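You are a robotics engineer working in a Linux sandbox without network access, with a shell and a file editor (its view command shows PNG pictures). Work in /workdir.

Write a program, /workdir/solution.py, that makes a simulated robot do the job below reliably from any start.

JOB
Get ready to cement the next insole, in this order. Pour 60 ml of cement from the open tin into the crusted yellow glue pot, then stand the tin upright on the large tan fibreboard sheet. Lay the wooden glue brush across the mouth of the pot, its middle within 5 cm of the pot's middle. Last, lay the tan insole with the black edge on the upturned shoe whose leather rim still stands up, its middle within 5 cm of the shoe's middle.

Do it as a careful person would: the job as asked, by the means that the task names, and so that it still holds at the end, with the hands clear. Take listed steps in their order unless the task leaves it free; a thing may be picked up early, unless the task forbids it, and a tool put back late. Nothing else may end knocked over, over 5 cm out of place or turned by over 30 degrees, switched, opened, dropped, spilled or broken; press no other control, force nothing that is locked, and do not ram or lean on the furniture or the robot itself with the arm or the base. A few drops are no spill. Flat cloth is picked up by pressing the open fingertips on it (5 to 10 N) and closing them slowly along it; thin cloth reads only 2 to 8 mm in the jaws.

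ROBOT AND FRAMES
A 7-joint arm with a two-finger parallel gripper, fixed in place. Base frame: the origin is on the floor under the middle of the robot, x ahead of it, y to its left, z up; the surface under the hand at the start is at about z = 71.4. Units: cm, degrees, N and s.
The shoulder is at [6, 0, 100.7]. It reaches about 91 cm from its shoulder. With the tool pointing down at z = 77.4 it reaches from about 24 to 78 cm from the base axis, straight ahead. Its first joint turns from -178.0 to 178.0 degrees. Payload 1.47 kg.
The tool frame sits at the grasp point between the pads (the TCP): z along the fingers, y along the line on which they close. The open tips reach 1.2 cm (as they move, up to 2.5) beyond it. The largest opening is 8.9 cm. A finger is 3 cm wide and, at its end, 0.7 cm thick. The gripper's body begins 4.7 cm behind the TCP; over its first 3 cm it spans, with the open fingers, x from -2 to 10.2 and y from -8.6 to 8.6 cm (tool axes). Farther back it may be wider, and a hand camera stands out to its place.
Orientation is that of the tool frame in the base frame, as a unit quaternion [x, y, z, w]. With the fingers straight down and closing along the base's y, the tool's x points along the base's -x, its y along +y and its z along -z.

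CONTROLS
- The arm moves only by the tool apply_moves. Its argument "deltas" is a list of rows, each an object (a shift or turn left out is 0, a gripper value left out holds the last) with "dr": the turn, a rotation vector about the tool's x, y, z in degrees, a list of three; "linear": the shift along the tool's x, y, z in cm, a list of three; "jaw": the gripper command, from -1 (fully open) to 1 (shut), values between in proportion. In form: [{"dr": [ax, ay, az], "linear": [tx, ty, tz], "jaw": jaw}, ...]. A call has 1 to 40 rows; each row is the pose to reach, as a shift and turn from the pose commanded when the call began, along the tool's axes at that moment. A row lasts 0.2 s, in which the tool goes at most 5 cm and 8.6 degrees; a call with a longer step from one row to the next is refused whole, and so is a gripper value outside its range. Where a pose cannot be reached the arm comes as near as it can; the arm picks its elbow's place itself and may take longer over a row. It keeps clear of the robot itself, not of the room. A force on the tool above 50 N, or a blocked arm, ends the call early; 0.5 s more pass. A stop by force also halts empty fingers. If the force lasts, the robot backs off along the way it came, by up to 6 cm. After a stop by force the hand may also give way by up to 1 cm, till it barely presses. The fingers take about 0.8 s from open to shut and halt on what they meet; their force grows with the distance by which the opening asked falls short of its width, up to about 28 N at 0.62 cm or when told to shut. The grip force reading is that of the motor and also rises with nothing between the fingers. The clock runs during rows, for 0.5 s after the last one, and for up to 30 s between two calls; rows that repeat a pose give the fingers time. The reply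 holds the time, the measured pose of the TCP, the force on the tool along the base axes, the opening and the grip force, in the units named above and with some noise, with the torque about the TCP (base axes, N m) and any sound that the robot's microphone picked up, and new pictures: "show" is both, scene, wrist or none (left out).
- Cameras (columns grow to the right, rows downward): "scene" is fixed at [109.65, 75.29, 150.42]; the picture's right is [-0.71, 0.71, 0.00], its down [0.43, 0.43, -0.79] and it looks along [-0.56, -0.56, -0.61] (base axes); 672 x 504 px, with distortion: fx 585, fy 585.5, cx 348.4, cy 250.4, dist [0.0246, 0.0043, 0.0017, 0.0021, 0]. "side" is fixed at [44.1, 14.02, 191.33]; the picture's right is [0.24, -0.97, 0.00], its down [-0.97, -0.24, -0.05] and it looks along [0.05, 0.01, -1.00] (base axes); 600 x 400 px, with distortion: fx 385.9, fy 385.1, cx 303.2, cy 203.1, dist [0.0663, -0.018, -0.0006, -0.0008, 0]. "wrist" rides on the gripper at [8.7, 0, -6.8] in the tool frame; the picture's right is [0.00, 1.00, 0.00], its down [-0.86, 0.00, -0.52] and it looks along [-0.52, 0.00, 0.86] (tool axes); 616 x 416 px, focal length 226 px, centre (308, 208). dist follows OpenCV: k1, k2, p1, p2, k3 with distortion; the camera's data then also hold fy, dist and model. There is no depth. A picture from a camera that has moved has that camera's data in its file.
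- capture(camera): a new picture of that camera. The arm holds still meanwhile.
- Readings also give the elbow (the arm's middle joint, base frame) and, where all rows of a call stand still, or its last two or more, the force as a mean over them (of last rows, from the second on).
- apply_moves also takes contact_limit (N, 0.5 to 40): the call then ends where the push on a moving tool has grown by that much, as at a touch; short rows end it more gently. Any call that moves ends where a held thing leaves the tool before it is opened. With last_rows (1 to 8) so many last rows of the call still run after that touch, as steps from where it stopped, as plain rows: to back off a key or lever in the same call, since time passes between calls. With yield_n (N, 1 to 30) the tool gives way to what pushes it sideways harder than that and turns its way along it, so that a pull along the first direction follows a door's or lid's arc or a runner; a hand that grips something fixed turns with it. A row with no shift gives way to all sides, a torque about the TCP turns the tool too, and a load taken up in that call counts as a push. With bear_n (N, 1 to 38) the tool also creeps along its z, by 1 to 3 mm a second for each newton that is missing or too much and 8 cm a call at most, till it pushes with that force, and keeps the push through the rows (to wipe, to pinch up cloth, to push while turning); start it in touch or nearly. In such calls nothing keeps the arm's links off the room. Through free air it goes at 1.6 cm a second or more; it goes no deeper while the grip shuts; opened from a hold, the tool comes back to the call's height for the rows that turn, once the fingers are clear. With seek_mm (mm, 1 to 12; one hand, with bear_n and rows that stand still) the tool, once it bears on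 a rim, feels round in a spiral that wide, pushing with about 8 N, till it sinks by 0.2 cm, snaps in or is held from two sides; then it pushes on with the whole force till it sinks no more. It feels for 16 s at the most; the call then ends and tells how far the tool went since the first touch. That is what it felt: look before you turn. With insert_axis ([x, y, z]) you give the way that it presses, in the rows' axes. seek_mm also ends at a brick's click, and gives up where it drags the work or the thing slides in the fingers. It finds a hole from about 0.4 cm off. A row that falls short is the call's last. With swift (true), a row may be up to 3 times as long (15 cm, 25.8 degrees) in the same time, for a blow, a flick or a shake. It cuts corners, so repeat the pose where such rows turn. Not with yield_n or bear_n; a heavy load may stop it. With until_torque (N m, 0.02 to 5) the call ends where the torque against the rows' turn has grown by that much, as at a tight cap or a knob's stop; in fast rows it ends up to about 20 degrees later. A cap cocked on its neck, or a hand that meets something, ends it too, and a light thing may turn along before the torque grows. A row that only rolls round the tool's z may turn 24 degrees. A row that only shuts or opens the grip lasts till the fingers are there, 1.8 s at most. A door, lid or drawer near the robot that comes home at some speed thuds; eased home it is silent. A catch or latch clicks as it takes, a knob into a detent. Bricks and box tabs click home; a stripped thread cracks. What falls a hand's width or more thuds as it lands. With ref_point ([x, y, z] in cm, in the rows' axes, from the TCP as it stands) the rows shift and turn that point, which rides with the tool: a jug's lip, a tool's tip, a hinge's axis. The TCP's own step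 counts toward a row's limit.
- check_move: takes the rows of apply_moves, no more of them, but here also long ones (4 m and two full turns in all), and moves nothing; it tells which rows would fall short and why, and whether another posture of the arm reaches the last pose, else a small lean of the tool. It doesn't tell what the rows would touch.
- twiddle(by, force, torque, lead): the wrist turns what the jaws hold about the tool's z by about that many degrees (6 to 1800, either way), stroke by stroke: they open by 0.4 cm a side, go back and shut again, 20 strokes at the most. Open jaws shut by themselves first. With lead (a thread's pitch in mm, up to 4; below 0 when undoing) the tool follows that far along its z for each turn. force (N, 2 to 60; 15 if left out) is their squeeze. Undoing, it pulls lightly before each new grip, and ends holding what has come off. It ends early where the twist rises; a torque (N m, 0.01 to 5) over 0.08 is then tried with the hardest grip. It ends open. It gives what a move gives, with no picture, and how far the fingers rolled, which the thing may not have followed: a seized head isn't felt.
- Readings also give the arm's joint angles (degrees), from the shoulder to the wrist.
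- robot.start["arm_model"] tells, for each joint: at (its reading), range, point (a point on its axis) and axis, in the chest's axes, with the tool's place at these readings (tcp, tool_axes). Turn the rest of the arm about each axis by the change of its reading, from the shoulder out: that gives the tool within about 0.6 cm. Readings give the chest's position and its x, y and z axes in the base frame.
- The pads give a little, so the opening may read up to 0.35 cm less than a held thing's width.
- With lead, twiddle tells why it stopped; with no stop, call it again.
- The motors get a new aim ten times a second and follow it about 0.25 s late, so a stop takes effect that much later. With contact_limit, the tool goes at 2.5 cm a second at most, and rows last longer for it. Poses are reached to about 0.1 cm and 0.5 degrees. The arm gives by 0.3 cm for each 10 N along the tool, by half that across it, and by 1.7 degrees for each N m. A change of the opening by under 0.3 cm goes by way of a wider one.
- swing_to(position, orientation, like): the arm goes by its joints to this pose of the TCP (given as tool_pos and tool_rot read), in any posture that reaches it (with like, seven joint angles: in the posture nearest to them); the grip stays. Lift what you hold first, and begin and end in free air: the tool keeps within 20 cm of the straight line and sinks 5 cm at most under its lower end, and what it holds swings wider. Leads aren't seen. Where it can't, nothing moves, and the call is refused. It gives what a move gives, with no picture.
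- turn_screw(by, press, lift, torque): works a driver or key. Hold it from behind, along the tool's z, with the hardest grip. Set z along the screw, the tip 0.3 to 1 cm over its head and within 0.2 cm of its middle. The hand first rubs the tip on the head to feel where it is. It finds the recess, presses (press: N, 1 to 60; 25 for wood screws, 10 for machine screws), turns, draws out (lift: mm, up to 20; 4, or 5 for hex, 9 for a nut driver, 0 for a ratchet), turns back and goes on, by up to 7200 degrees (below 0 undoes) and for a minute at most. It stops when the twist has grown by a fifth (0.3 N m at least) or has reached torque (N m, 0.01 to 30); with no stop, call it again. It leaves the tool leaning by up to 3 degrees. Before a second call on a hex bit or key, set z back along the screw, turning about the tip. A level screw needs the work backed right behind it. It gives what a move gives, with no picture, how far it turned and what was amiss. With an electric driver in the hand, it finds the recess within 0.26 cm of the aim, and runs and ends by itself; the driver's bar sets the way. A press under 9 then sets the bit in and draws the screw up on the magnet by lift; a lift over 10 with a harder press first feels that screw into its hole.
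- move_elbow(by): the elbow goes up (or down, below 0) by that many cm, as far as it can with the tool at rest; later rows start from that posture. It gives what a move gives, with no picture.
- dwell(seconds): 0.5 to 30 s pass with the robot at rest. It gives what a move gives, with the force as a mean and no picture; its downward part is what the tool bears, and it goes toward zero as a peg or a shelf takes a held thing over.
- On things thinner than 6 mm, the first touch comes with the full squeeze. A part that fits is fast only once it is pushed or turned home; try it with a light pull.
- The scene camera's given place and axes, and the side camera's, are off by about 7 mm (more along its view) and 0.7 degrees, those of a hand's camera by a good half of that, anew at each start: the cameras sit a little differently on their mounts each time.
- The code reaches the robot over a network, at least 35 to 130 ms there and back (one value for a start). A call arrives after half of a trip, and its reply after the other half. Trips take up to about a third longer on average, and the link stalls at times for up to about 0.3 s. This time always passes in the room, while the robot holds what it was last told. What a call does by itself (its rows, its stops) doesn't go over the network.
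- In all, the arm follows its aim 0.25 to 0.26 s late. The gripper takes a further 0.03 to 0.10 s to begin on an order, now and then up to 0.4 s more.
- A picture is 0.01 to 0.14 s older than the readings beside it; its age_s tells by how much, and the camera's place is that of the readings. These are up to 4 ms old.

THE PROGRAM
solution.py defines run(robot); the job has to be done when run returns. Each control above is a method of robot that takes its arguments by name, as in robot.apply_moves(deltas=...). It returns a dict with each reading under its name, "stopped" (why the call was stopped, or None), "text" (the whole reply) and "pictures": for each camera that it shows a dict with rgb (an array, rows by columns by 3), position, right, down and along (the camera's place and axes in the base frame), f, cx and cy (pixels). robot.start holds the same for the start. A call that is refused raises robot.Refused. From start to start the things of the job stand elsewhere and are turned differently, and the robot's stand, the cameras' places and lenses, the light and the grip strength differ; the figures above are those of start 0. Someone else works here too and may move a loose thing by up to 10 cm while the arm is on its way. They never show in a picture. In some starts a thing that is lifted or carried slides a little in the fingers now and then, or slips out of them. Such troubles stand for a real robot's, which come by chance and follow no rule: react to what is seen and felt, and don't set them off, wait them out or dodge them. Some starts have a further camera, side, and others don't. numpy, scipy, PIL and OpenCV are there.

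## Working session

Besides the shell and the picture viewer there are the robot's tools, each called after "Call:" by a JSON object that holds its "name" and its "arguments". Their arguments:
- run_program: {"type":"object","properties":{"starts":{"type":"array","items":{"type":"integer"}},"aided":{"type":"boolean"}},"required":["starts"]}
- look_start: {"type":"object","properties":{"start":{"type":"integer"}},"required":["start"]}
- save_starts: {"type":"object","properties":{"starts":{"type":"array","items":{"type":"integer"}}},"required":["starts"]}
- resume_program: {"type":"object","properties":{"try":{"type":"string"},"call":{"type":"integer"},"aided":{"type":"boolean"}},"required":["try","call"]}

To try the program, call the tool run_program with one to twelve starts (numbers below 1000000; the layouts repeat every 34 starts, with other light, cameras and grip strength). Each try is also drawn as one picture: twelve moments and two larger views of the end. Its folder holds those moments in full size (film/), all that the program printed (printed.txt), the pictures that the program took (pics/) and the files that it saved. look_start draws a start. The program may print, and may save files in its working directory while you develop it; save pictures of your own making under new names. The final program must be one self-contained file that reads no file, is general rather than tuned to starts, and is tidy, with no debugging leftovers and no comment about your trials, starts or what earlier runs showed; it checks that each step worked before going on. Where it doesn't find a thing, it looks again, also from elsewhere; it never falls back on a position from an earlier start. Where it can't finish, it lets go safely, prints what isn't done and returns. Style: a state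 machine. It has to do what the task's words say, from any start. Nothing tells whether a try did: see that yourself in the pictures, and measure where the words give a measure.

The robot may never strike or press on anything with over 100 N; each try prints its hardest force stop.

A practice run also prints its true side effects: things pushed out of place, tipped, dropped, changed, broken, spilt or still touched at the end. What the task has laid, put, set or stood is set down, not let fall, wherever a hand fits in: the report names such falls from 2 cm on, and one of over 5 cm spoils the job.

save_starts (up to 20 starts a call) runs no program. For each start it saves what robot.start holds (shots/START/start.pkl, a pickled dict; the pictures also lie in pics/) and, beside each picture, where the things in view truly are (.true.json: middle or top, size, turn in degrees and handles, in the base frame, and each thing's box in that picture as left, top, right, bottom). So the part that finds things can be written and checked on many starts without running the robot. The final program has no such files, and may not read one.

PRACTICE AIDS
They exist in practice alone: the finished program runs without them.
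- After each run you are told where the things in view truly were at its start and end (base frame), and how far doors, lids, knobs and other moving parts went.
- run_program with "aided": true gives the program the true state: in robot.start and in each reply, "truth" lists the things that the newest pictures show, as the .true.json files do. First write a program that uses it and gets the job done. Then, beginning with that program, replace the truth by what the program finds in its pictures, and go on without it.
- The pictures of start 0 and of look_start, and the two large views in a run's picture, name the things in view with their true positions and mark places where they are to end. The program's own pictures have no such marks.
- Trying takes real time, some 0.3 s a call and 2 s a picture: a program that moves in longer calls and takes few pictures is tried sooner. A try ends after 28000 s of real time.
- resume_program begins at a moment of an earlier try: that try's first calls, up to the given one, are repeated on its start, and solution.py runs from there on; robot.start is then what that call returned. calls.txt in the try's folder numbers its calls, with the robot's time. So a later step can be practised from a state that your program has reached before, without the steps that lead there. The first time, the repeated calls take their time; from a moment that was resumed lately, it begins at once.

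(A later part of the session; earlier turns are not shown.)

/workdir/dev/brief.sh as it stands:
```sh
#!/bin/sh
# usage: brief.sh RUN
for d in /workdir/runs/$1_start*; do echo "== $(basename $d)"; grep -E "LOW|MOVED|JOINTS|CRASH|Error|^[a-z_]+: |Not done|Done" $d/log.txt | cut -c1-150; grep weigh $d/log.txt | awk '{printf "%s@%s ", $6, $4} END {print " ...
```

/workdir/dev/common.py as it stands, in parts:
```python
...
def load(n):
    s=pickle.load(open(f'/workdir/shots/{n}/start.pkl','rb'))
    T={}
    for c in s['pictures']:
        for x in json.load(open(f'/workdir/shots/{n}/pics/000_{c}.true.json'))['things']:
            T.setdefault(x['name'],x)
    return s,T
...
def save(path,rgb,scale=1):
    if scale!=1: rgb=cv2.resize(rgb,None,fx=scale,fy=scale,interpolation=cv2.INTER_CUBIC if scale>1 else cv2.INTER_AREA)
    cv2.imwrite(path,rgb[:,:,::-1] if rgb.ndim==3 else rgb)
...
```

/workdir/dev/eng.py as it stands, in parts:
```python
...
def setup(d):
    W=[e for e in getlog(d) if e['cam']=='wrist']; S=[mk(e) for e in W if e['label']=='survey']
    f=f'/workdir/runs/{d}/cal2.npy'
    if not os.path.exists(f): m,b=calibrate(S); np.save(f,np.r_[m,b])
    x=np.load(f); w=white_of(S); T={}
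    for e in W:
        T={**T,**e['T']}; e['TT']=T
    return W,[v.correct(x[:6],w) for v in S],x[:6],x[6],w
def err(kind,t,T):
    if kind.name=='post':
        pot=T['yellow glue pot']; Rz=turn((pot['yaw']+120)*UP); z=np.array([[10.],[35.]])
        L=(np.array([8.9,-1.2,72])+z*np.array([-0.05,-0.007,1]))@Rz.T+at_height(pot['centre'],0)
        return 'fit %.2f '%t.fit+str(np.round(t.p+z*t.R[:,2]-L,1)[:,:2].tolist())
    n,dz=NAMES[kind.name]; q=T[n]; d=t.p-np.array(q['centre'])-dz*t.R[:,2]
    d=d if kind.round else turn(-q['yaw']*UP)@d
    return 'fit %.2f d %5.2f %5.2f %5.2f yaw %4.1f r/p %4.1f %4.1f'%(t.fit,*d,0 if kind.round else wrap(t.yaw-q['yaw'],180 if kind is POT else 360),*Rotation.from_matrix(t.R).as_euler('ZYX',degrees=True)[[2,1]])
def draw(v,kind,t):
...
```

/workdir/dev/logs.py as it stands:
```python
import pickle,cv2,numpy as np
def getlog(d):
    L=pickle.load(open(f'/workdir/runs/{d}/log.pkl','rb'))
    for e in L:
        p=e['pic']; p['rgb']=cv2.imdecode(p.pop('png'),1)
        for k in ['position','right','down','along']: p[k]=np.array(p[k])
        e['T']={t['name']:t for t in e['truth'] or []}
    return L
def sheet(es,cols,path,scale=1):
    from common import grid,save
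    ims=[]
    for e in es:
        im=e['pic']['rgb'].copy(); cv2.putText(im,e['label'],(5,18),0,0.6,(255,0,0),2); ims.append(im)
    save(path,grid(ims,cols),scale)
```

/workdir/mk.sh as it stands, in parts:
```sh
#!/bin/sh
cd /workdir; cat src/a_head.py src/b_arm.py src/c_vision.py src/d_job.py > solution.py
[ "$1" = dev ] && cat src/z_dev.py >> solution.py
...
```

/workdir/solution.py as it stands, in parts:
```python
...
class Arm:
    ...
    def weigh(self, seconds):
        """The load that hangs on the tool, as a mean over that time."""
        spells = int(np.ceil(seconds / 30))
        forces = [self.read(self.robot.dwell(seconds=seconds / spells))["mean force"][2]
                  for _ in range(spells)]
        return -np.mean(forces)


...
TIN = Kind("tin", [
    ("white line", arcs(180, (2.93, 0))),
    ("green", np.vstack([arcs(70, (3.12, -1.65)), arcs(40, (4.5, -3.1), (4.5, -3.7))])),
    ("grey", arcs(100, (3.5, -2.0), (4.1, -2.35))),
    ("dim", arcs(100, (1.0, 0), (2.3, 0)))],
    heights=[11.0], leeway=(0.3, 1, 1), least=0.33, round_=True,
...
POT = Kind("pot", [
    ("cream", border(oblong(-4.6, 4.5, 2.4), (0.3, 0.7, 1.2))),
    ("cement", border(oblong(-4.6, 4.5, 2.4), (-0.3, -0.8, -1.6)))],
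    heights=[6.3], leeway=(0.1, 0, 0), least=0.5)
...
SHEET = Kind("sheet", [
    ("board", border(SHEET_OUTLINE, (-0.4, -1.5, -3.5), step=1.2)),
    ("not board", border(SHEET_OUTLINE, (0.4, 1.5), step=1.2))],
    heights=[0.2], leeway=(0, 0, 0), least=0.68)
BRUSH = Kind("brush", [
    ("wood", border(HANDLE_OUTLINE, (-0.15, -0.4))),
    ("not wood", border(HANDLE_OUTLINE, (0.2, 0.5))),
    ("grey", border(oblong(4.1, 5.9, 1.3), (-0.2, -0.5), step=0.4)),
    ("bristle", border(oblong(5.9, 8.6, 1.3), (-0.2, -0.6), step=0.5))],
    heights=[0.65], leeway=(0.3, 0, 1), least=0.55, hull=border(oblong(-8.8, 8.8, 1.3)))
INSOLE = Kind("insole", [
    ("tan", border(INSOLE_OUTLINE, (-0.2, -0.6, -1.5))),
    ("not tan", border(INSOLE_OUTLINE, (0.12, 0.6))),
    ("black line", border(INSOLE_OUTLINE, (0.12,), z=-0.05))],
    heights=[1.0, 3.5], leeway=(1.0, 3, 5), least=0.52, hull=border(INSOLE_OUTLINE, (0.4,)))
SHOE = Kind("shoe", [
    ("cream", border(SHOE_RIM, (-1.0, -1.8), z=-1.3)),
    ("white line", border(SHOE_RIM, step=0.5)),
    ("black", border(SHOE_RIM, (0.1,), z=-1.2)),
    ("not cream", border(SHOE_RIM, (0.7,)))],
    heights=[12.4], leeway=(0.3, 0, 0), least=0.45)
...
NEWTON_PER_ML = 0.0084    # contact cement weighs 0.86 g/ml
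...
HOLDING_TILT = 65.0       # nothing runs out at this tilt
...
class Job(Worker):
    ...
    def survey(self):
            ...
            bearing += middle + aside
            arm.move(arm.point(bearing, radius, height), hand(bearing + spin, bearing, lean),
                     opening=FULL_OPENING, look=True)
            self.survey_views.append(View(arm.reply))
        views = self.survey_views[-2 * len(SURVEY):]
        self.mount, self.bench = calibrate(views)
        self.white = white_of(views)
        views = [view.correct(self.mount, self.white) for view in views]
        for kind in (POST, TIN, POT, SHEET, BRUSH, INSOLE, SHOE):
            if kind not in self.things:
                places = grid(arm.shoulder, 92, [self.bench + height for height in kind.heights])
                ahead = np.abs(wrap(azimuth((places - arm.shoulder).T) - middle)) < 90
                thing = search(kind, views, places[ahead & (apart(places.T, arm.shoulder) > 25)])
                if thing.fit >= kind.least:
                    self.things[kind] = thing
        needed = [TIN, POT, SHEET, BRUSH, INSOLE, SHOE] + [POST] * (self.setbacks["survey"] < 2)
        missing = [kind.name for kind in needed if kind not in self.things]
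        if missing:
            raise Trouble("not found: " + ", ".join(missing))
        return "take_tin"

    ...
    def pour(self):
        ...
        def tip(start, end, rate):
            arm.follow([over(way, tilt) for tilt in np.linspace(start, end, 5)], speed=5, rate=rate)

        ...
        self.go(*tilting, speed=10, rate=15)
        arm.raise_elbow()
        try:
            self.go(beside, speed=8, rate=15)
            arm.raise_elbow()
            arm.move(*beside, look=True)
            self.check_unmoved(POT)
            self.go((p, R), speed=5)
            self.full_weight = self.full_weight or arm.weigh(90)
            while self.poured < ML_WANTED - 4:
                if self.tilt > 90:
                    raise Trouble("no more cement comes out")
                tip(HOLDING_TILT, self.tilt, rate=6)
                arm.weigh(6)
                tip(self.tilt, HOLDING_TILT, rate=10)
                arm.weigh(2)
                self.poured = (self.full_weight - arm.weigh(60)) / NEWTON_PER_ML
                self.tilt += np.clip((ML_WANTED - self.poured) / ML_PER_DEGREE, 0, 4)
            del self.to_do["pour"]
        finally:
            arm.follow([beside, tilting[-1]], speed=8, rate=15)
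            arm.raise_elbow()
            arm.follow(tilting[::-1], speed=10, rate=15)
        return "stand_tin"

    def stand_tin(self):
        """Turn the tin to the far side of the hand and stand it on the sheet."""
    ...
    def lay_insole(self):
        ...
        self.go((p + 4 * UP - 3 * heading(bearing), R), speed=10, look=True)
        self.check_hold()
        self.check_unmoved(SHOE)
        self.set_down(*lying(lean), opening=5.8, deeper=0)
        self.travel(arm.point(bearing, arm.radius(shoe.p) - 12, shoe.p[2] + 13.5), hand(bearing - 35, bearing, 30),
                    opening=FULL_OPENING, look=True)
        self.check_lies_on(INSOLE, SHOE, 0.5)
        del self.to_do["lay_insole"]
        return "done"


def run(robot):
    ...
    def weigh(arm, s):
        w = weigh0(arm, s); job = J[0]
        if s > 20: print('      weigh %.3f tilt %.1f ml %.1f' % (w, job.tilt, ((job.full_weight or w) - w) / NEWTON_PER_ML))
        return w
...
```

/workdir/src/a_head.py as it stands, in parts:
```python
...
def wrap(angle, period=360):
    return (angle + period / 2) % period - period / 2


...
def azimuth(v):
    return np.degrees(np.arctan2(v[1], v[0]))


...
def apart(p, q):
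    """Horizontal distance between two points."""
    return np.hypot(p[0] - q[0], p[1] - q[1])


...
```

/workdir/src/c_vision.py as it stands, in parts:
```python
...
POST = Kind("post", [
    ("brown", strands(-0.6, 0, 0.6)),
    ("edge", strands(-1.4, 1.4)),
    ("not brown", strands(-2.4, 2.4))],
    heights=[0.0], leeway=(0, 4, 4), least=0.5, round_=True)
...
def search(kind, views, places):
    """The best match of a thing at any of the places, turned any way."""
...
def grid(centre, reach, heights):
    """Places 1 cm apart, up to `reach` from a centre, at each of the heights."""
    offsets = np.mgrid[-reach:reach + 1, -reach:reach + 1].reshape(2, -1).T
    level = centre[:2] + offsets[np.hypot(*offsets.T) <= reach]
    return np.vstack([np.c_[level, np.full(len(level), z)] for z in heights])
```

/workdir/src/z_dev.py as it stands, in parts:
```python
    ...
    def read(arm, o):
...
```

```bash
cd /workdir && dev/brief.sh 016; echo; cat runs/016_start116/log.txt; echo; cat runs/016_start123/log.txt
```

```text
== 016_start110
Done; about 64 ml were poured.
0.0@79.0 33.3@79.0 64.3@81.8 
== 016_start113
Done; about 57 ml were poured.
0.0@79.0 37.1@79.0 56.7@81.4 
== 016_start116
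take_tin: the hand cannot get at the tin
take_tin: the hand cannot get at the tin
take_tin: the hand cannot get at the tin
take_tin: the hand cannot get at the tin
take_tin: the hand cannot get at the tin
Not done: pour 60 ml of cement into the pot; stand the tin on the fibreboard sheet; lay the brush across the pot; lay the insole on the shoe.

== 016_start118
Done; about 58 ml were poured.
0.0@79.0 37.1@79.0 57.9@81.4 
== 016_start119
Done; about 65 ml were poured.
0.0@79.0 25.0@79.0 53.6@82.7 64.9@83.4 
== 016_start120
Done; about 67 ml were poured.
0.0@79.0 31.3@79.0 55.2@82.0 67.1@82.5 
== 016_start121
Done; about 69 ml were poured.
0.0@79.0 36.1@79.0 52.8@81.5 69.4@82.3 
== 016_start122
Done; about 61 ml were poured.
0.0@79.0 29.0@79.0 61.1@82.3 
== 016_start123
MOVED pour tan fibreboard sheet [54.5, 60.6, 72.1] [54.0, 64.2, 72.1] -90.0 -82.0
pour: it slipped out of the fingers
      search tin fit 0.28 err [-17.4, -25.0, -0.2] yaw 0 LOW 0s
take_tin: the hand cannot get at the tin
take_tin: the hand cannot get at the tin
take_tin: the hand cannot get at the tin
take_tin: the hand cannot get at the tin
take_tin: the hand cannot get at the tin
Not done: stand the tin on the fibreboard sheet; lay the brush across the pot; lay the insole on the shoe.
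0.0@79.0 52.2@79.0 83.1@79.8 
== 016_start124
 196   JOINTS pour [43, 48, -22, 125, -44, -83, -72]
 202   JOINTS pour [43, 48, -22, 125, -44, -83, -72]
 272   JOINTS pour [41, 51, -20, 123, -43, -87, -74]
 279   JOINTS pour [41, 51, -20, 123, -43, -87, -74]
Done; about 57 ml were poured.
0.0@79.0 31.0@79.0 57.1@82.1 
== 016_start125
Done; about 56 ml were poured.
0.0@79.0 44.4@79.0 56.3@80.6 
== 016_start126
Done; about 68 ml were poured.
0.0@79.0 37.5@79.0 53.0@81.4 68.5@82.1 

   0 #0  [28, -4, 0, 100, 0, 85, -152] 8.88
   9 #1 survey [57, -46, 12, 159, 21, 23, -15] 8.88
  12 #2 survey [47, -43, -2, 149, -2, 44, -48] 8.88
  15 #3 survey [29, -40, 10, 156, 17, 20, 8] 8.88
  18 #4 survey [10, -42, 2, 161, 5, 12, -4] 8.88
  22 #5 survey [-13, -44, 12, 147, 13, 52, 44] 8.88
  25 #6 survey [-6, -44, -6, 155, -9, 30, -13] 8.88
  28 #7 survey [-27, -41, -7, 150, -9, 35, 7] 8.88
      search post fit 0.67  2s
      search tin fit 0.51 err [0.1, 0.0, 0.1] yaw 0  2s
      search pot fit 0.70 err [-0.1, 0.1, 0.2] yaw 1  3s
      search sheet fit 0.87 err [-0.0, -0.1, 0.1] yaw -1  3s
      search brush fit 0.75 err [-0.0, 0.1, -0.1] yaw 0  4s
      search insole fit 0.60 err [-0.1, -0.3, 0.0] yaw -0  6s
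      search shoe fit 0.52 err [-0.2, -0.1, 0.2] yaw -0  5s
take_tin: the hand cannot get at the tin
take_tin: the hand cannot get at the tin
take_tin: the hand cannot get at the tin
take_tin: the hand cannot get at the tin
take_tin: the hand cannot get at the tin
Not done: pour 60 ml of cement into the pot; stand the tin on the fibreboard sheet; lay the brush across the pot; lay the insole on the shoe.
END cement tin [44.1, -20.4, 77.6] 177.0 1
END yellow glue pot [47.5, 48.3, 75.3] -120.0 0
END tan fibreboard sheet [49.5, 65.6, 72.1] -90.0 0
END glue brush [40.9, 14.4, 72.4] -90.0 0
END leather-backed tan insole [56.6, 20.0, 75.3] -75.0 6
END cemented black shoe [80.0, 3.0, 78.4] 90.0 1

   0 #0  [68, -8, 1, 115, 0, 74, -111] 8.87
   8 #1 survey [63, -46, 1, 159, 2, 21, -1] 8.87
  10 #2 survey [59, -44, -15, 148, -17, 46, -37] 8.87
  14 #3 survey [35, -40, -1, 157, -3, 19, 22] 8.87
  17 #4 survey [14, -42, -8, 160, -16, 11, 11] 8.87
  20 #5 survey [-1, -44, 0, 147, -1, 52, 56] 8.87
  24 #6 survey [3, -45, -18, 154, -26, 32, -1] 8.87
  27 #7 survey [-16, -44, -20, 150, -26, 38, 20] 8.87
      search post fit 0.63  2s
      search tin fit 0.48 err [-0.0, -0.0, 0.1] yaw 0  2s
      search pot fit 0.71 err [-0.0, 0.0, 0.2] yaw 1  2s
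      search sheet fit 0.86 err [0.0, -0.3, 0.1] yaw -0  3s
      search brush fit 0.76 err [-0.0, -0.1, -0.0] yaw 0  4s
      search insole fit 0.59 err [-0.1, -0.5, 0.1] yaw -0  6s
      search shoe fit 0.52 err [-0.1, -0.3, 0.1] yaw -1  5s
  61 #8 take_tin/take/approach/travel [22, 6, -35, 109, 4, 66, -93] 8.87
      search tin fit 0.56 err [-0.0, -0.1, 0.1] yaw 0  0s
  65 #9 take_tin/take [24, 13, -36, 119, 11, 51, -98] 2.65
      search tin fit 0.64 err [-0.0, -0.1, 0.1] yaw 0  0s
  75 #10 take_tin/take [23, 7, -36, 113, 5, 61, -94] 0.78
      refine tin fit 0.57 err [-0.0, -0.1, -0.0] yaw 0
  81 #11 pour/approach/travel [56, 8, -11, 109, 1, 63, -89] 0.78
      search pot fit 0.76 err [0.1, 0.0, 0.1] yaw 3  0s
  84 #12 pour [58, 21, -6, 91, 2, 68, -92] 0.74
      refine tin fit 0.58 err [-0.0, -0.2, -0.1] yaw 0
  94 #13 pour [25, 31, 4, 120, -57, -44, -64] 0.74
      refine pot fit 0.55 err [0.1, -0.1, 0.1] yaw 2
      search pot fit 0.55 err [0.1, -0.1, 0.1] yaw 2  0s
      weigh 2.613 tilt 79.0 ml 0.0
      weigh 2.175 tilt 79.0 ml 52.2
      weigh 1.915 tilt 79.8 ml 83.1
MOVED pour tan fibreboard sheet [54.5, 60.6, 72.1] [54.0, 64.2, 72.1] -90.0 -82.0
   STOP pour stopped in row 4: the held thing left the tool; the commanded pose is  [-0.6  0.2 -0.1]
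pour: it slipped out of the fingers
 347 #14 take_tin/take/approach/travel [33, 57, 52, 29, -43, 103, -123] 8.88
      search tin fit 0.28 err [-17.4, -25.0, -0.2] yaw 0 LOW 0s
 352 #15 take_tin/take/approach/find/travel [-24, 13, 63, 102, -12, 73, -71] 8.88
 354 #16 take_tin/take/approach/find/travel [-16, 13, 67, 102, -12, 73, -71] 8.88
 357 #17 take_tin/take/approach/find/travel [-6, 15, 70, 102, -15, 73, -69] 8.88
      search tin fit 0.62 err [0.4, 0.1, -0.1] yaw 0  1s
take_tin: the hand cannot get at the tin
take_tin: the hand cannot get at the tin
take_tin: the hand cannot get at the tin
take_tin: the hand cannot get at the tin
take_tin: the hand cannot get at the tin
Not done: stand the tin on the fibreboard sheet; lay the brush across the pot; lay the insole on the shoe.
END cement tin [58.7, 65.0, 77.7] 86.0 0
END yellow glue pot [52.4, 43.1, 75.3] -120.0 0
END tan fibreboard sheet [54.0, 64.2, 72.1] -82.0 0
END glue brush [45.9, 9.4, 72.4] -90.0 0
END leather-backed tan insole [61.6, 15.0, 75.3] -75.0 6
END cemented black shoe [85.0, -2.0, 78.4] 90.0 1
```

View /workdir/runs/016_start123/film.png

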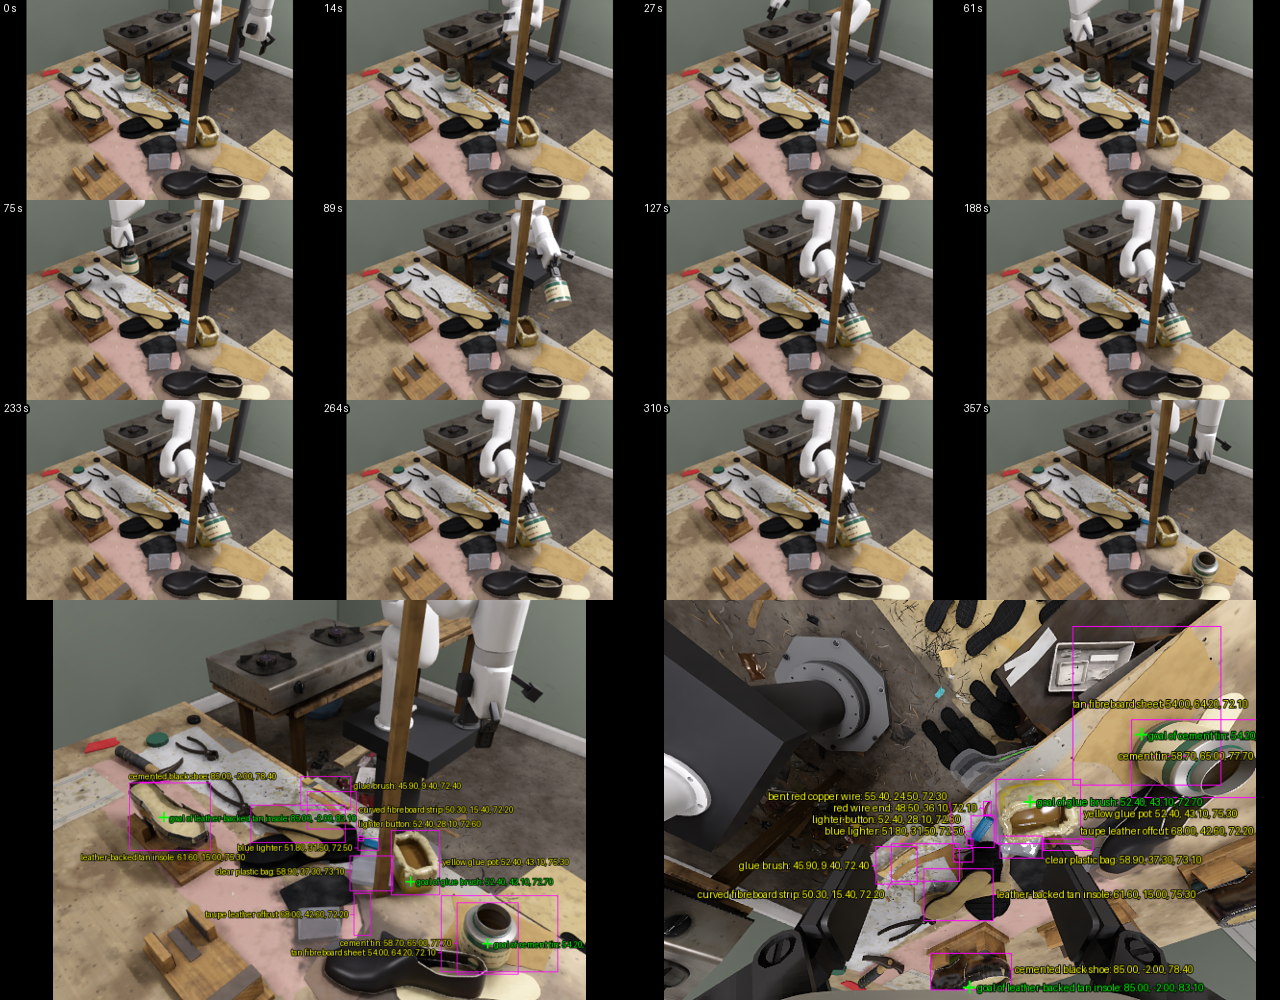

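```bash
cd /workdir && cat runs/016_start123/calls.txt | cut -c1-260 | sed -n 1,60p; ls runs/016_start123/pics
```

```text
1 1.7 s apply_moves
2 4.6 s swing_to
3 7.5 s apply_moves
4 10.3 s apply_moves
5 14.1 s apply_moves
6 16.7 s apply_moves
7 20.3 s apply_moves
8 23.9 s apply_moves
9 26.7 s apply_moves
10 61.2 s apply_moves
11 62.4 s move_elbow
12 65.1 s apply_moves
13 66.8 s apply_moves
14 68.8 s apply_moves
15 71.1 s apply_moves
16 74.7 s apply_moves
17 80.7 s apply_moves
18 83.5 s apply_moves
19 89.3 s apply_moves
20 92.2 s apply_moves
21 93.9 s apply_moves
22 96.2 s apply_moves
23 126.8 s dwell
24 157.3 s dwell
25 187.8 s dwell
26 191.2 s apply_moves
27 197.8 s dwell
28 200.3 s apply_moves
29 202.9 s dwell
30 233.4 s dwell
31 264.0 s dwell
32 267.6 s apply_moves
33 274.1 s dwell
34 276.7 s apply_moves
35 279.3 s dwell
36 309.8 s dwell
37 340.4 s dwell
38 341.6 s apply_moves
39 347.0 s apply_moves
40 351.5 s apply_moves
41 354.2 s apply_moves
42 356.8 s apply_moves
000_scene.json
000_scene.png
000_side.json
000_side.png
000_wrist.json
000_wrist.png
003_wrist.json
003_wrist.png
005_wrist.json
005_wrist.png
006_wrist.json
006_wrist.png
008_wrist.json
008_wrist.png
009_wrist.json
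009_wrist.png
011_wrist.json
011_wrist.png
012_wrist.json
012_wrist.png
014_wrist.json
014_wrist.png
017_wrist.json
017_wrist.png
022_wrist.json
022_wrist.png
024_wrist.json
024_wrist.png
026_wrist.json
026_wrist.png
030_wrist.json
030_wrist.png
058_wrist.json
058_wrist.png
059_wrist.json
059_wrist.png
060_wrist.json
060_wrist.png
061_wrist.json
061_wrist.png
```

```bash
cd /workdir && python3 - <<'E'
from PIL import Image
import glob
fs=sorted(glob.glob('runs/016_start123/film/*.png'))[6:11]+[sorted(glob.glob('runs/016_start122/film/*.png'))[7]]
print(fs)
ims=[Image.open(f) for f in fs]
print(ims[0].size)
W=Image.new('RGB',(3*440,2*440))
for i,im in enumerate(ims):
    W.paste(im.crop((380,190,600,410)).resize((440,440),Image.LANCZOS),((i%3)*440,(i//3)*440))
W.save('out/s123.png')
E
```

```text
['runs/016_start123/film/06_127s.png', 'runs/016_start123/film/07_188s.png', 'runs/016_start123/film/08_233s.png', 'runs/016_start123/film/09_264s.png', 'runs/016_start123/film/10_310s.png', 'runs/016_start122/film/07_266s.png']
(640, 400)
```

View /workdir/out/s123.png

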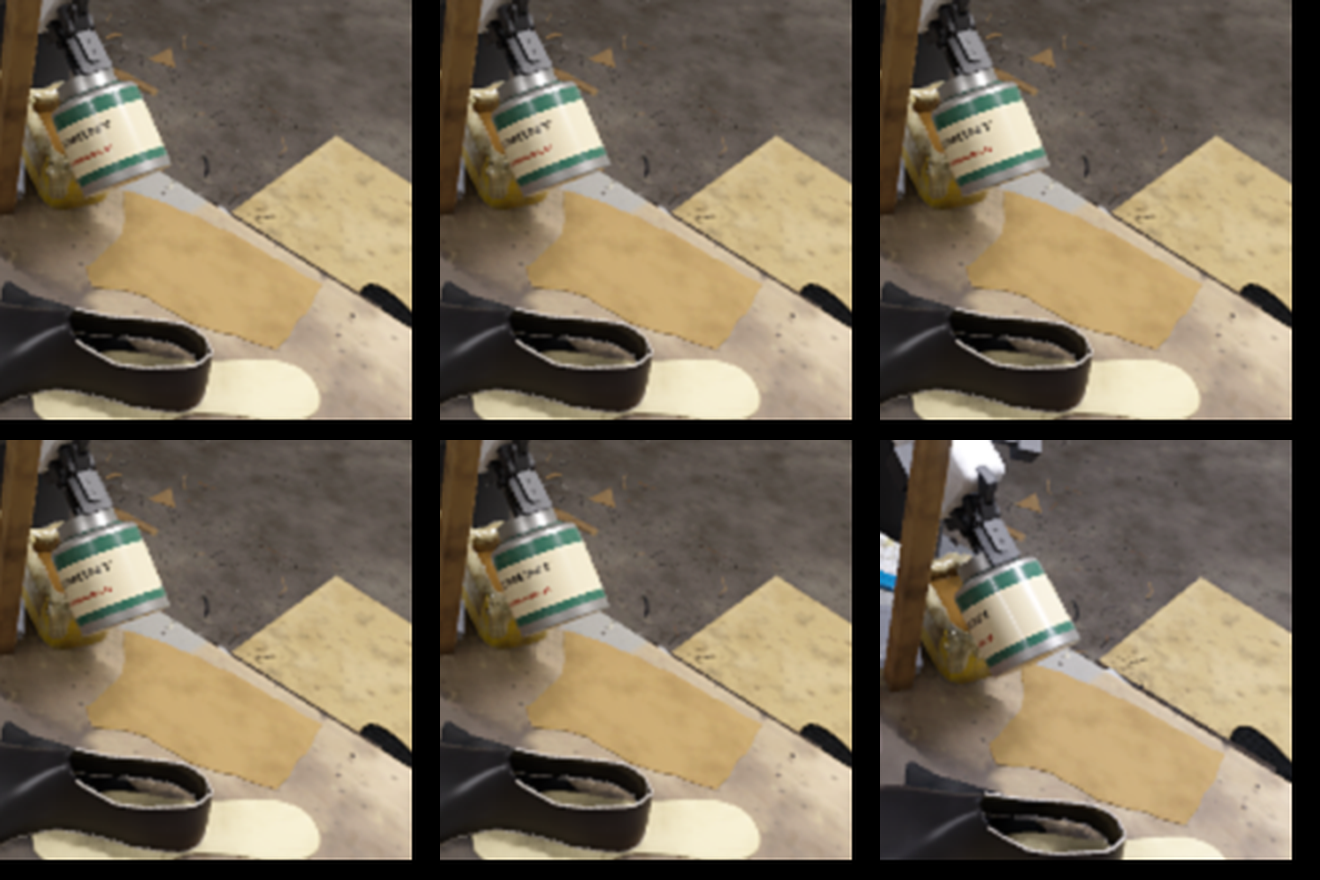

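```bash
cd /workdir && cat > dev/slide.py <<'E'
import pickle,glob,sys,numpy as np
for d in sorted(sum([glob.glob('/workdir/runs/%s_start*'%r) for r in sys.argv[1:]],[])):
    try: L=pickle.load(open(d+'/log.pkl','rb'))
    except Exception as e: continue
    out={}
    for e in L:
        if not len(e.get('cargo',[])): continue
        lab=e['label']
        n='cement tin' if ('tin' in lab or 'pour' in lab) else 'glue brush' if 'brush' in lab else 'leather-backed tan insole'
        for t in e['truth'] or []:
            if t['name']==n and 'size' in t:
                q=e['R'].T@(np.array(t['centre'])-e['p'])
                out.setdefault(n[-5:],[]).append('%.1f'%(q[2]-(5.5 if 'tin' in n else 0)))
    print(d.split('/')[-1].ljust(14),' | '.join(k+' '+' '.join(v) for k,v in out.items()))
E
python3 dev/slide.py 015 016; cat dev/eng.py | head -40
```

```text
015_start10    t tin 1.0 1.6 1.6 1.5 1.6 1.6 | brush 2.3 2.3 2.4 | nsole 1.9 3.0 3.0
015_start12    t tin 0.9 0.9 0.9 1.1 1.5 1.5 | brush 2.4 2.3 2.4 | nsole 2.3 2.7 2.6
015_start15    t tin 0.8 0.8 0.9 0.8 0.8 0.9 | brush 2.4 2.4 2.4 | nsole 1.9 2.0 2.0
016_start110   t tin 0.9 1.0 1.0 0.9 2.2 2.2 | brush 2.4 2.4 2.5 | nsole 2.0 2.5 2.7
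016_start113   t tin 0.8 0.8 0.8 0.8 0.9 0.8 | brush 2.4 2.3 2.4 | nsole 1.9 1.9 1.9
016_start116   
016_start118   t tin 0.9 0.8 0.9 0.9 0.9 0.9 | brush 2.4 2.4 2.4 | nsole 2.0 2.0 2.0
016_start119   t tin 0.7 0.7 0.7 0.6 0.7 0.7 | brush 2.3 2.4 2.3 | nsole 1.8 1.9 1.9
016_start120   t tin 0.7 0.7 0.7 0.6 0.7 0.7 | brush 2.3 2.3 2.4 | nsole 2.0 2.1 2.1
016_start121   t tin 1.0 1.0 1.0 0.9 1.0 1.0 | brush 2.3 2.3 2.3 | nsole 1.9 2.6 2.5
016_start122   t tin 0.7 0.7 0.8 0.7 0.7 0.8 | brush 2.4 2.3 2.3 | nsole 1.8 1.8 1.8
016_start123   t tin 0.8 1.3 2.1 1.9
016_start124   t tin 0.9 0.8 0.8 0.8 0.9 0.9 | brush 2.4 2.4 2.4 | nsole 1.9 2.1 2.2
016_start125   t tin 1.0 1.0 1.0 0.9 1.0 1.0 | brush 2.4 2.3 2.4 | nsole 1.9 1.9 1.9
016_start126   t tin 0.7 0.8 0.8 0.8 0.8 0.8 | brush 2.3 2.4 2.4 | nsole 1.9 1.9 1.9
import sys; sys.path.insert(0,'/workdir/dev')
import time,os
from logs import getlog
from common import save,grid as tile
for f in ('a_head','b_arm','c_vision'): exec(compile(open(f'/workdir/src/{f}.py').read(),f,'exec'))
RUNS=['014_start%d'%i for i in (1,2,4,5,6,7,12,13)]+['013_start%d'%i for i in (0,3,9)]
NAMES={'tin':('cement tin',5.5),'pot':('yellow glue pot',3.0),'sheet':('tan fibreboard sheet',0.1),'brush':('glue brush',0.3),'insole':('leather-backed tan insole',0.35),'shoe':('cemented black shoe',6.0)}
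def mk(e,cargo=()): return View(dict(pictures={'wrist':e['pic']},tool_pos=e['p'],tool_rot=Rotation.from_matrix(e['R']).as_quat(),opening=e['opening']),cargo)
def setup(d):
    W=[e for e in getlog(d) if e['cam']=='wrist']; S=[mk(e) for e in W if e['label']=='survey']
    f=f'/workdir/runs/{d}/cal2.npy'
    if not os.path.exists(f): m,b=calibrate(S); np.save(f,np.r_[m,b])
    x=np.load(f); w=white_of(S); T={}
    for e in W:
        T={**T,**e['T']}; e['TT']=T
    return W,[v.correct(x[:6],w) for v in S],x[:6],x[6],w
def err(kind,t,T):
    if kind.name=='post':
        pot=T['yellow glue pot']; Rz=turn((pot['yaw']+120)*UP); z=np.array([[10.],[35.]])
        L=(np.array([8.9,-1.2,72])+z*np.array([-0.05,-0.007,1]))@Rz.T+at_height(pot['centre'],0)
        return 'fit %.2f '%t.fit+str(np.round(t.p+z*t.R[:,2]-L,1)[:,:2].tolist())
    n,dz=NAMES[kind.name]; q=T[n]; d=t.p-np.array(q['centre'])-dz*t.R[:,2]
    d=d if kind.round else turn(-q['yaw']*UP)@d
    return 'fit %.2f d %5.2f %5.2f %5.2f yaw %4.1f r/p %4.1f %4.1f'%(t.fit,*d,0 if kind.round else wrap(t.yaw-q['yaw'],180 if kind is POT else 360),*Rotation.from_matrix(t.R).as_euler('ZYX',degrees=True)[[2,1]])
def draw(v,kind,t):
    im=v.rgb.copy(); im[v.free()==0]//=np.array([1,3,1],np.uint8); im[v.free()==0,2]=120
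    if t is None: return im
    R=t.R
    if kind.round: s=unit(np.cross(R[:,2],v.origin-t.p)); R=np.c_[np.cross(s,R[:,2]),s,R[:,2]]
    for k,(l,P) in enumerate(kind.parts):
        c=(P@R.T+t.p-v.origin)@v.axes; c=c[c[:,2]>1]
        for u in v.focal*c[:,:2]/c[:,2:]+v.centre: cv2.circle(im,tuple(np.round(u).astype(int).tolist()),0,[(255,0,0),(0,255,0),(0,0,255),(255,0,255),(0,255,255)][k],-1)
    return im
```

```bash
cd /workdir && cat > dev/slide2.py <<'E'
import pickle,glob,sys,numpy as np
for d in sorted(sum([glob.glob('/workdir/runs/%s'%r) for r in sys.argv[1:]],[])):
    try: L=pickle.load(open(d+'/log.pkl','rb'))
    except Exception as e: continue
    print(d.split('/')[-1]); out={}
    for e in L:
        if not len(e.get('cargo',[])): continue
        lab=e['label']
        n='cement tin' if ('tin' in lab or 'pour' in lab) else 'glue brush' if 'brush' in lab else 'leather-backed tan insole'
        for t in e['truth'] or []:
            if t['name']==n and 'size' in t:
                q=e['R'].T@(np.array(t['centre'])-e['p'])
                out.setdefault(n[-5:],[]).append('(%.1f %.1f %.1f|%d %.2f)'%(*q,t['tilt'],e['opening']))
    for k,v in out.items(): print('   ',k,' '.join(v))
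print([t for t in L[0]['truth'] if t['name']=='cement tin'])
E
python3 dev/slide2.py 015_start10 015_start12 016_start110 016_start121 016_start123 016_start122; sed -n 1,60p src/truth_job.py | head -5; cat dev/logs.py
```

```text
015_start10
    t tin (-0.0 -2.5 6.5|0 0.74) (-0.0 -2.5 7.1|1 0.74) (-0.0 -2.5 7.1|0 0.74) (-0.1 -2.7 7.0|64 0.74) (0.0 -2.5 7.1|0 0.74) (0.0 -2.6 7.1|4 0.74)
    brush (0.0 -0.0 2.3|0 2.25) (0.0 -0.0 2.3|0 2.25) (-0.3 -0.0 2.4|10 2.21)
    nsole (-2.8 -0.5 1.9|7 4.88) (-2.2 -0.5 3.0|16 4.88) (-2.2 -0.5 3.0|18 4.88)
015_start12
    t tin (0.0 -2.6 6.4|0 0.81) (0.0 -2.6 6.4|0 0.81) (0.0 -2.6 6.4|0 0.81) (-0.1 -2.7 6.6|64 0.81) (-0.0 -2.6 7.0|0 0.76) (-0.0 -2.6 7.0|5 0.76)
    brush (0.1 -0.0 2.4|0 2.24) (0.0 0.0 2.3|1 2.24) (0.0 -0.0 2.4|10 2.24)
    nsole (-2.8 -0.4 2.3|11 4.90) (-2.7 -0.4 2.7|10 4.90) (-2.7 -0.4 2.6|40 4.90)
016_start110
    t tin (0.1 -2.6 6.4|0 0.80) (0.0 -2.6 6.5|0 0.80) (0.1 -2.5 6.5|0 0.80) (0.0 -2.6 6.4|65 0.80) (-0.0 -2.3 7.7|2 0.77) (-0.1 -2.3 7.7|1 0.77)
    brush (0.1 -0.0 2.4|0 2.24) (0.0 0.0 2.4|0 2.24) (-0.2 -0.0 2.5|10 2.24)
    nsole (-2.8 -0.5 2.0|7 4.90) (-2.8 -0.5 2.5|5 4.90) (-2.7 -0.4 2.7|21 4.90)
016_start121
    t tin (-0.0 -2.6 6.5|0 0.80) (0.0 -2.6 6.5|1 0.80) (-0.0 -2.5 6.5|0 0.80) (-0.0 -2.7 6.4|65 0.80) (0.0 -2.6 6.5|0 0.80) (-0.0 -2.6 6.5|9 0.80)
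    brush (0.2 -0.1 2.3|0 2.27) (0.1 -0.0 2.3|0 2.27) (0.1 -0.0 2.3|5 2.27)
    nsole (-2.8 -0.5 1.9|6 4.90) (-2.7 -0.5 2.6|8 4.87) (-2.7 -0.5 2.5|20 4.87)
016_start122
    t tin (-0.1 -2.7 6.2|1 0.79) (-0.1 -2.6 6.2|1 0.79) (-0.1 -2.6 6.3|1 0.79) (-0.1 -2.6 6.2|64 0.79) (-0.1 -2.6 6.2|1 0.79) (-0.1 -2.6 6.3|3 0.79)
    brush (-0.1 0.0 2.4|0 2.21) (-0.1 -0.0 2.3|0 2.21) (-0.1 0.0 2.3|5 2.21)
    nsole (-2.8 -0.5 1.8|6 4.88) (-2.8 -0.4 1.8|1 4.88) (-2.8 -0.5 1.8|17 4.88)
016_start123
    t tin (0.0 -2.6 6.3|0 0.78) (0.0 -2.5 6.8|0 0.78) (0.0 -2.4 7.6|2 0.74) (0.0 -3.1 7.4|59 0.74)
[{'name': 'cement tin', 'centre': [52.0, -8.9, 77.5], 'size': [9.0, 9.0, 11.0], 'yaw': -20.0, 'tilt': 0, 'foot_top_z': [72.0, 83.0]}]
import pickle
class Job:
    def __init__(s, robot):
        s.robot=robot; s.arm=Arm(robot); s.T={}; s.log=[]; s.first={}; s.note('start'); s.bench=72.0
        pot=s.T['yellow glue pot']; Rz=turn((pot['yaw']+120)*UP); z=np.arange(0,70,1.0)[:,None]
import pickle,cv2,numpy as np
def getlog(d):
    L=pickle.load(open(f'/workdir/runs/{d}/log.pkl','rb'))
    for e in L:
        p=e['pic']; p['rgb']=cv2.imdecode(p.pop('png'),1)
        for k in ['position','right','down','along']: p[k]=np.array(p[k])
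        e['T']={t['name']:t for t in e['truth'] or []}
    return L
def sheet(es,cols,path,scale=1):
    from common import grid,save
    ims=[]
    for e in es:
        im=e['pic']['rgb'].copy(); cv2.putText(im,e['label'],(5,18),0,0.6,(255,0,0),2); ims.append(im)
    save(path,grid(ims,cols),scale)
```

```bash
cd /workdir && cat > dev/slide3.py <<'E'
import pickle,glob,sys,numpy as np
for d in sorted(sum([glob.glob('/workdir/runs/%s_start*'%r) for r in sys.argv[1:]],[])):
    try: L=pickle.load(open(d+'/log.pkl','rb'))
    except Exception as e: continue
    out={}
    for e in L:
        if e['cam']!='wrist': continue
        for t in e['truth'] or []:
            if t['name'] in('cement tin','glue brush','leather-backed tan insole') and 'size' in t:
                q=e['R'].T@(np.array(t['centre'])-e['p'])
                tin='tin' in t['name']
                if (tin and e['opening']<1.2 and np.linalg.norm(q)<10) or ('brush' in t['name'] and 1.5<e['opening']<2.6 and np.linalg.norm(q)<5) or ('insole' in t['name'] and 4<e['opening']<5.3 and np.linalg.norm(q)<6):
                    out.setdefault(t['name'][-5:],[]).append('%.1f'%(q[2]-5.5*tin))
    print(d.split('/')[-1].ljust(14),' | '.join(k+' '+' '.join(v) for k,v in out.items()))
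E
python3 dev/slide3.py 013 014; grep -n -i -E "slip|left the|lost" runs/014_start12/*.txt | head
```

```text
013_start0     t tin 0.7 0.7 0.7 0.7 0.7 0.7 0.7 0.7 0.7 0.7 0.7 0.7 | brush 2.4 2.4 2.5 2.5 | nsole 2.6 2.7 2.8 2.8 2.3
013_start3     t tin 0.6 0.6 0.7 0.6 0.7 0.7 0.7 0.6 0.6 0.7 0.7 0.7 | brush 2.4 2.4 2.4 2.4 | nsole 2.6 2.6 2.6 2.6 2.2
013_start9     t tin 0.6 0.6 0.6 0.7 0.6 0.6 0.6 0.6 0.6 0.6 0.6 0.7 | brush 2.4 2.4 2.4 2.4 | nsole 2.6 2.6 2.6 2.6 1.8
014_start1     t tin 0.7 0.6 0.7 0.7 0.6 0.6 0.6 0.7 0.7 0.7 0.6 | brush 2.4 2.3 2.4 2.4 2.4 | nsole 1.9 1.9 2.0 2.0 2.0
014_start10    
014_start12    t tin 0.7 0.7 0.7 0.7 0.7 0.7 0.7 0.7 0.7 0.7 0.7
014_start13    t tin 0.7 0.7 0.7 0.7 0.7 0.7 0.7 0.7 0.7 0.7 0.7 | brush 2.3 2.3 2.3 2.4 2.3 | nsole 1.9 1.9 2.0 1.9 1.9
014_start15    
014_start2     t tin 0.7 0.8 0.8 0.7 0.7 0.7 0.7 0.7 0.7 0.8 0.8 | brush 2.4 2.4 2.4 2.4 2.4 | nsole 1.8 1.9 1.8 1.8 1.8
014_start4     t tin 0.7 0.6 0.6 0.6 0.6 0.6 0.5 0.6 0.6 0.6 0.7 | brush 2.3 2.3 2.3 2.3 2.3 | nsole 2.0 2.0 2.0 2.0 2.0
014_start5     t tin 0.7 0.7 0.7 0.7 0.6 0.7 0.7 0.7 0.6 0.7 0.6 | brush 2.3 2.4 2.3 2.4 2.4 | nsole 1.9 1.8 2.1 2.4 2.4
014_start6     t tin 0.7 0.7 0.7 0.7 0.6 0.7 0.7 0.6 0.7 0.7 0.6 | brush 2.4 2.4 2.5 2.4 2.5 | nsole 1.9 1.9 2.4 2.3 2.4
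014_start7     t tin 0.7 0.8 0.7 0.8 0.8 0.8 0.8 0.7 0.8 1.4 1.4 | brush 2.4 2.4 2.3 2.4 2.3 | nsole 2.0 2.0 2.2 2.2 2.2
runs/014_start12/log.txt:39:STOP stopped in row 9: the held thing left the tool; the commanded pose is now the measured one
runs/014_start12/log.txt:40:TROUBLE the arm was stopped: stopped in row 9: the held thing left the tool; the commanded pose is now the measured one
```

```bash
cd /workdir && cat > dev/t116.py <<'E'
exec(open('/workdir/dev/eng.py').read())
W,S,m,b,w=setup('016_start116')
sh=np.array([6,0,100.7])
places=grid(sh,92,[b]); 
ahead=(np.abs(wrap(azimuth((places-sh).T)-20))<90)&(apart(places.T,sh)>25)
t=search(POST,S,places[ahead]); print(t.p,t.R[:,2],t.fit,err(POST,t,W[-1]['TT']))
t2=search(POST,S,grid(np.array([56.4,47.1,0]),4,[b])); print(t2.p,t2.fit)
save('/workdir/out/p116.png',tile([draw(v,POST,t) for v in S[:6]],3),0.8)
E
python3 dev/t116.py
```

```text
[ 43.39108975 -21.70341316  72.14456167] [-0.03152625 -0.0482179   0.99833919] 0.66833866 fit 0.67 [[-12.8, -69.2], [-12.4, -70.2]]
[56.82818769 47.48310887 72.13416299] 0.62502235
```

View /workdir/out/p116.png

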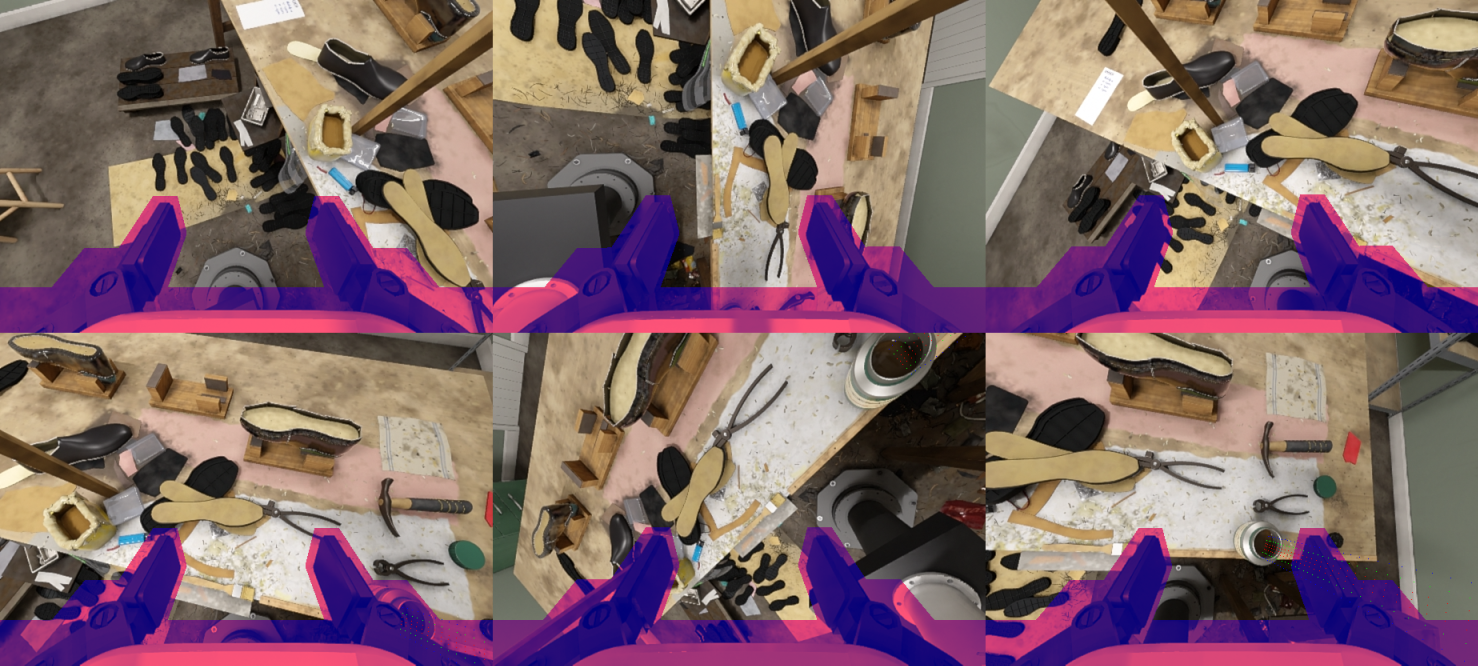

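```bash
cd /workdir && cp solution.py /tmp/sol_016.py && python3 - <<'E'
s=open('solution.py').read()
a=s.index("            self.full_weight = self.full_weight or arm.weigh(90)")
b=s.index('            del self.to_do["pour"]')
s=s[:a]+'''            def W():
                w=[arm.weigh(20) for _ in range(12)]
                print('EXP', np.round(w,3).tolist(), 'mean %.4f sd %.3f'%(np.mean(w),np.std(w,ddof=1))); return np.mean(w)
            w0=W()
            for tl,sec in ((79,6),(79,6),(79,20),(81,20),(81,20),(81.5,20)):
                tip(HOLDING_TILT, tl, rate=6); arm.weigh(sec); tip(tl, HOLDING_TILT, rate=10); arm.weigh(2)
                print('EXP spell',tl,sec,'ml %.1f'%((w0-W())/NEWTON_PER_ML))
'''+s[b:]
s=s.replace('''        return "stand_tin"

    def stand_tin''','''        return "done"

    def stand_tin''')
s=s.replace("for kind in (POST, TIN, POT, SHEET, BRUSH, INSOLE, SHOE):","for kind in (POST, TIN, POT):").replace("needed = [TIN, POT, SHEET, BRUSH, INSOLE, SHOE]","needed = [TIN, POT]")
open('solution.py','w').write(s)
E
python3 -c "exec(open('/workdir/solution.py').read())"
```

```text
(no output)
```

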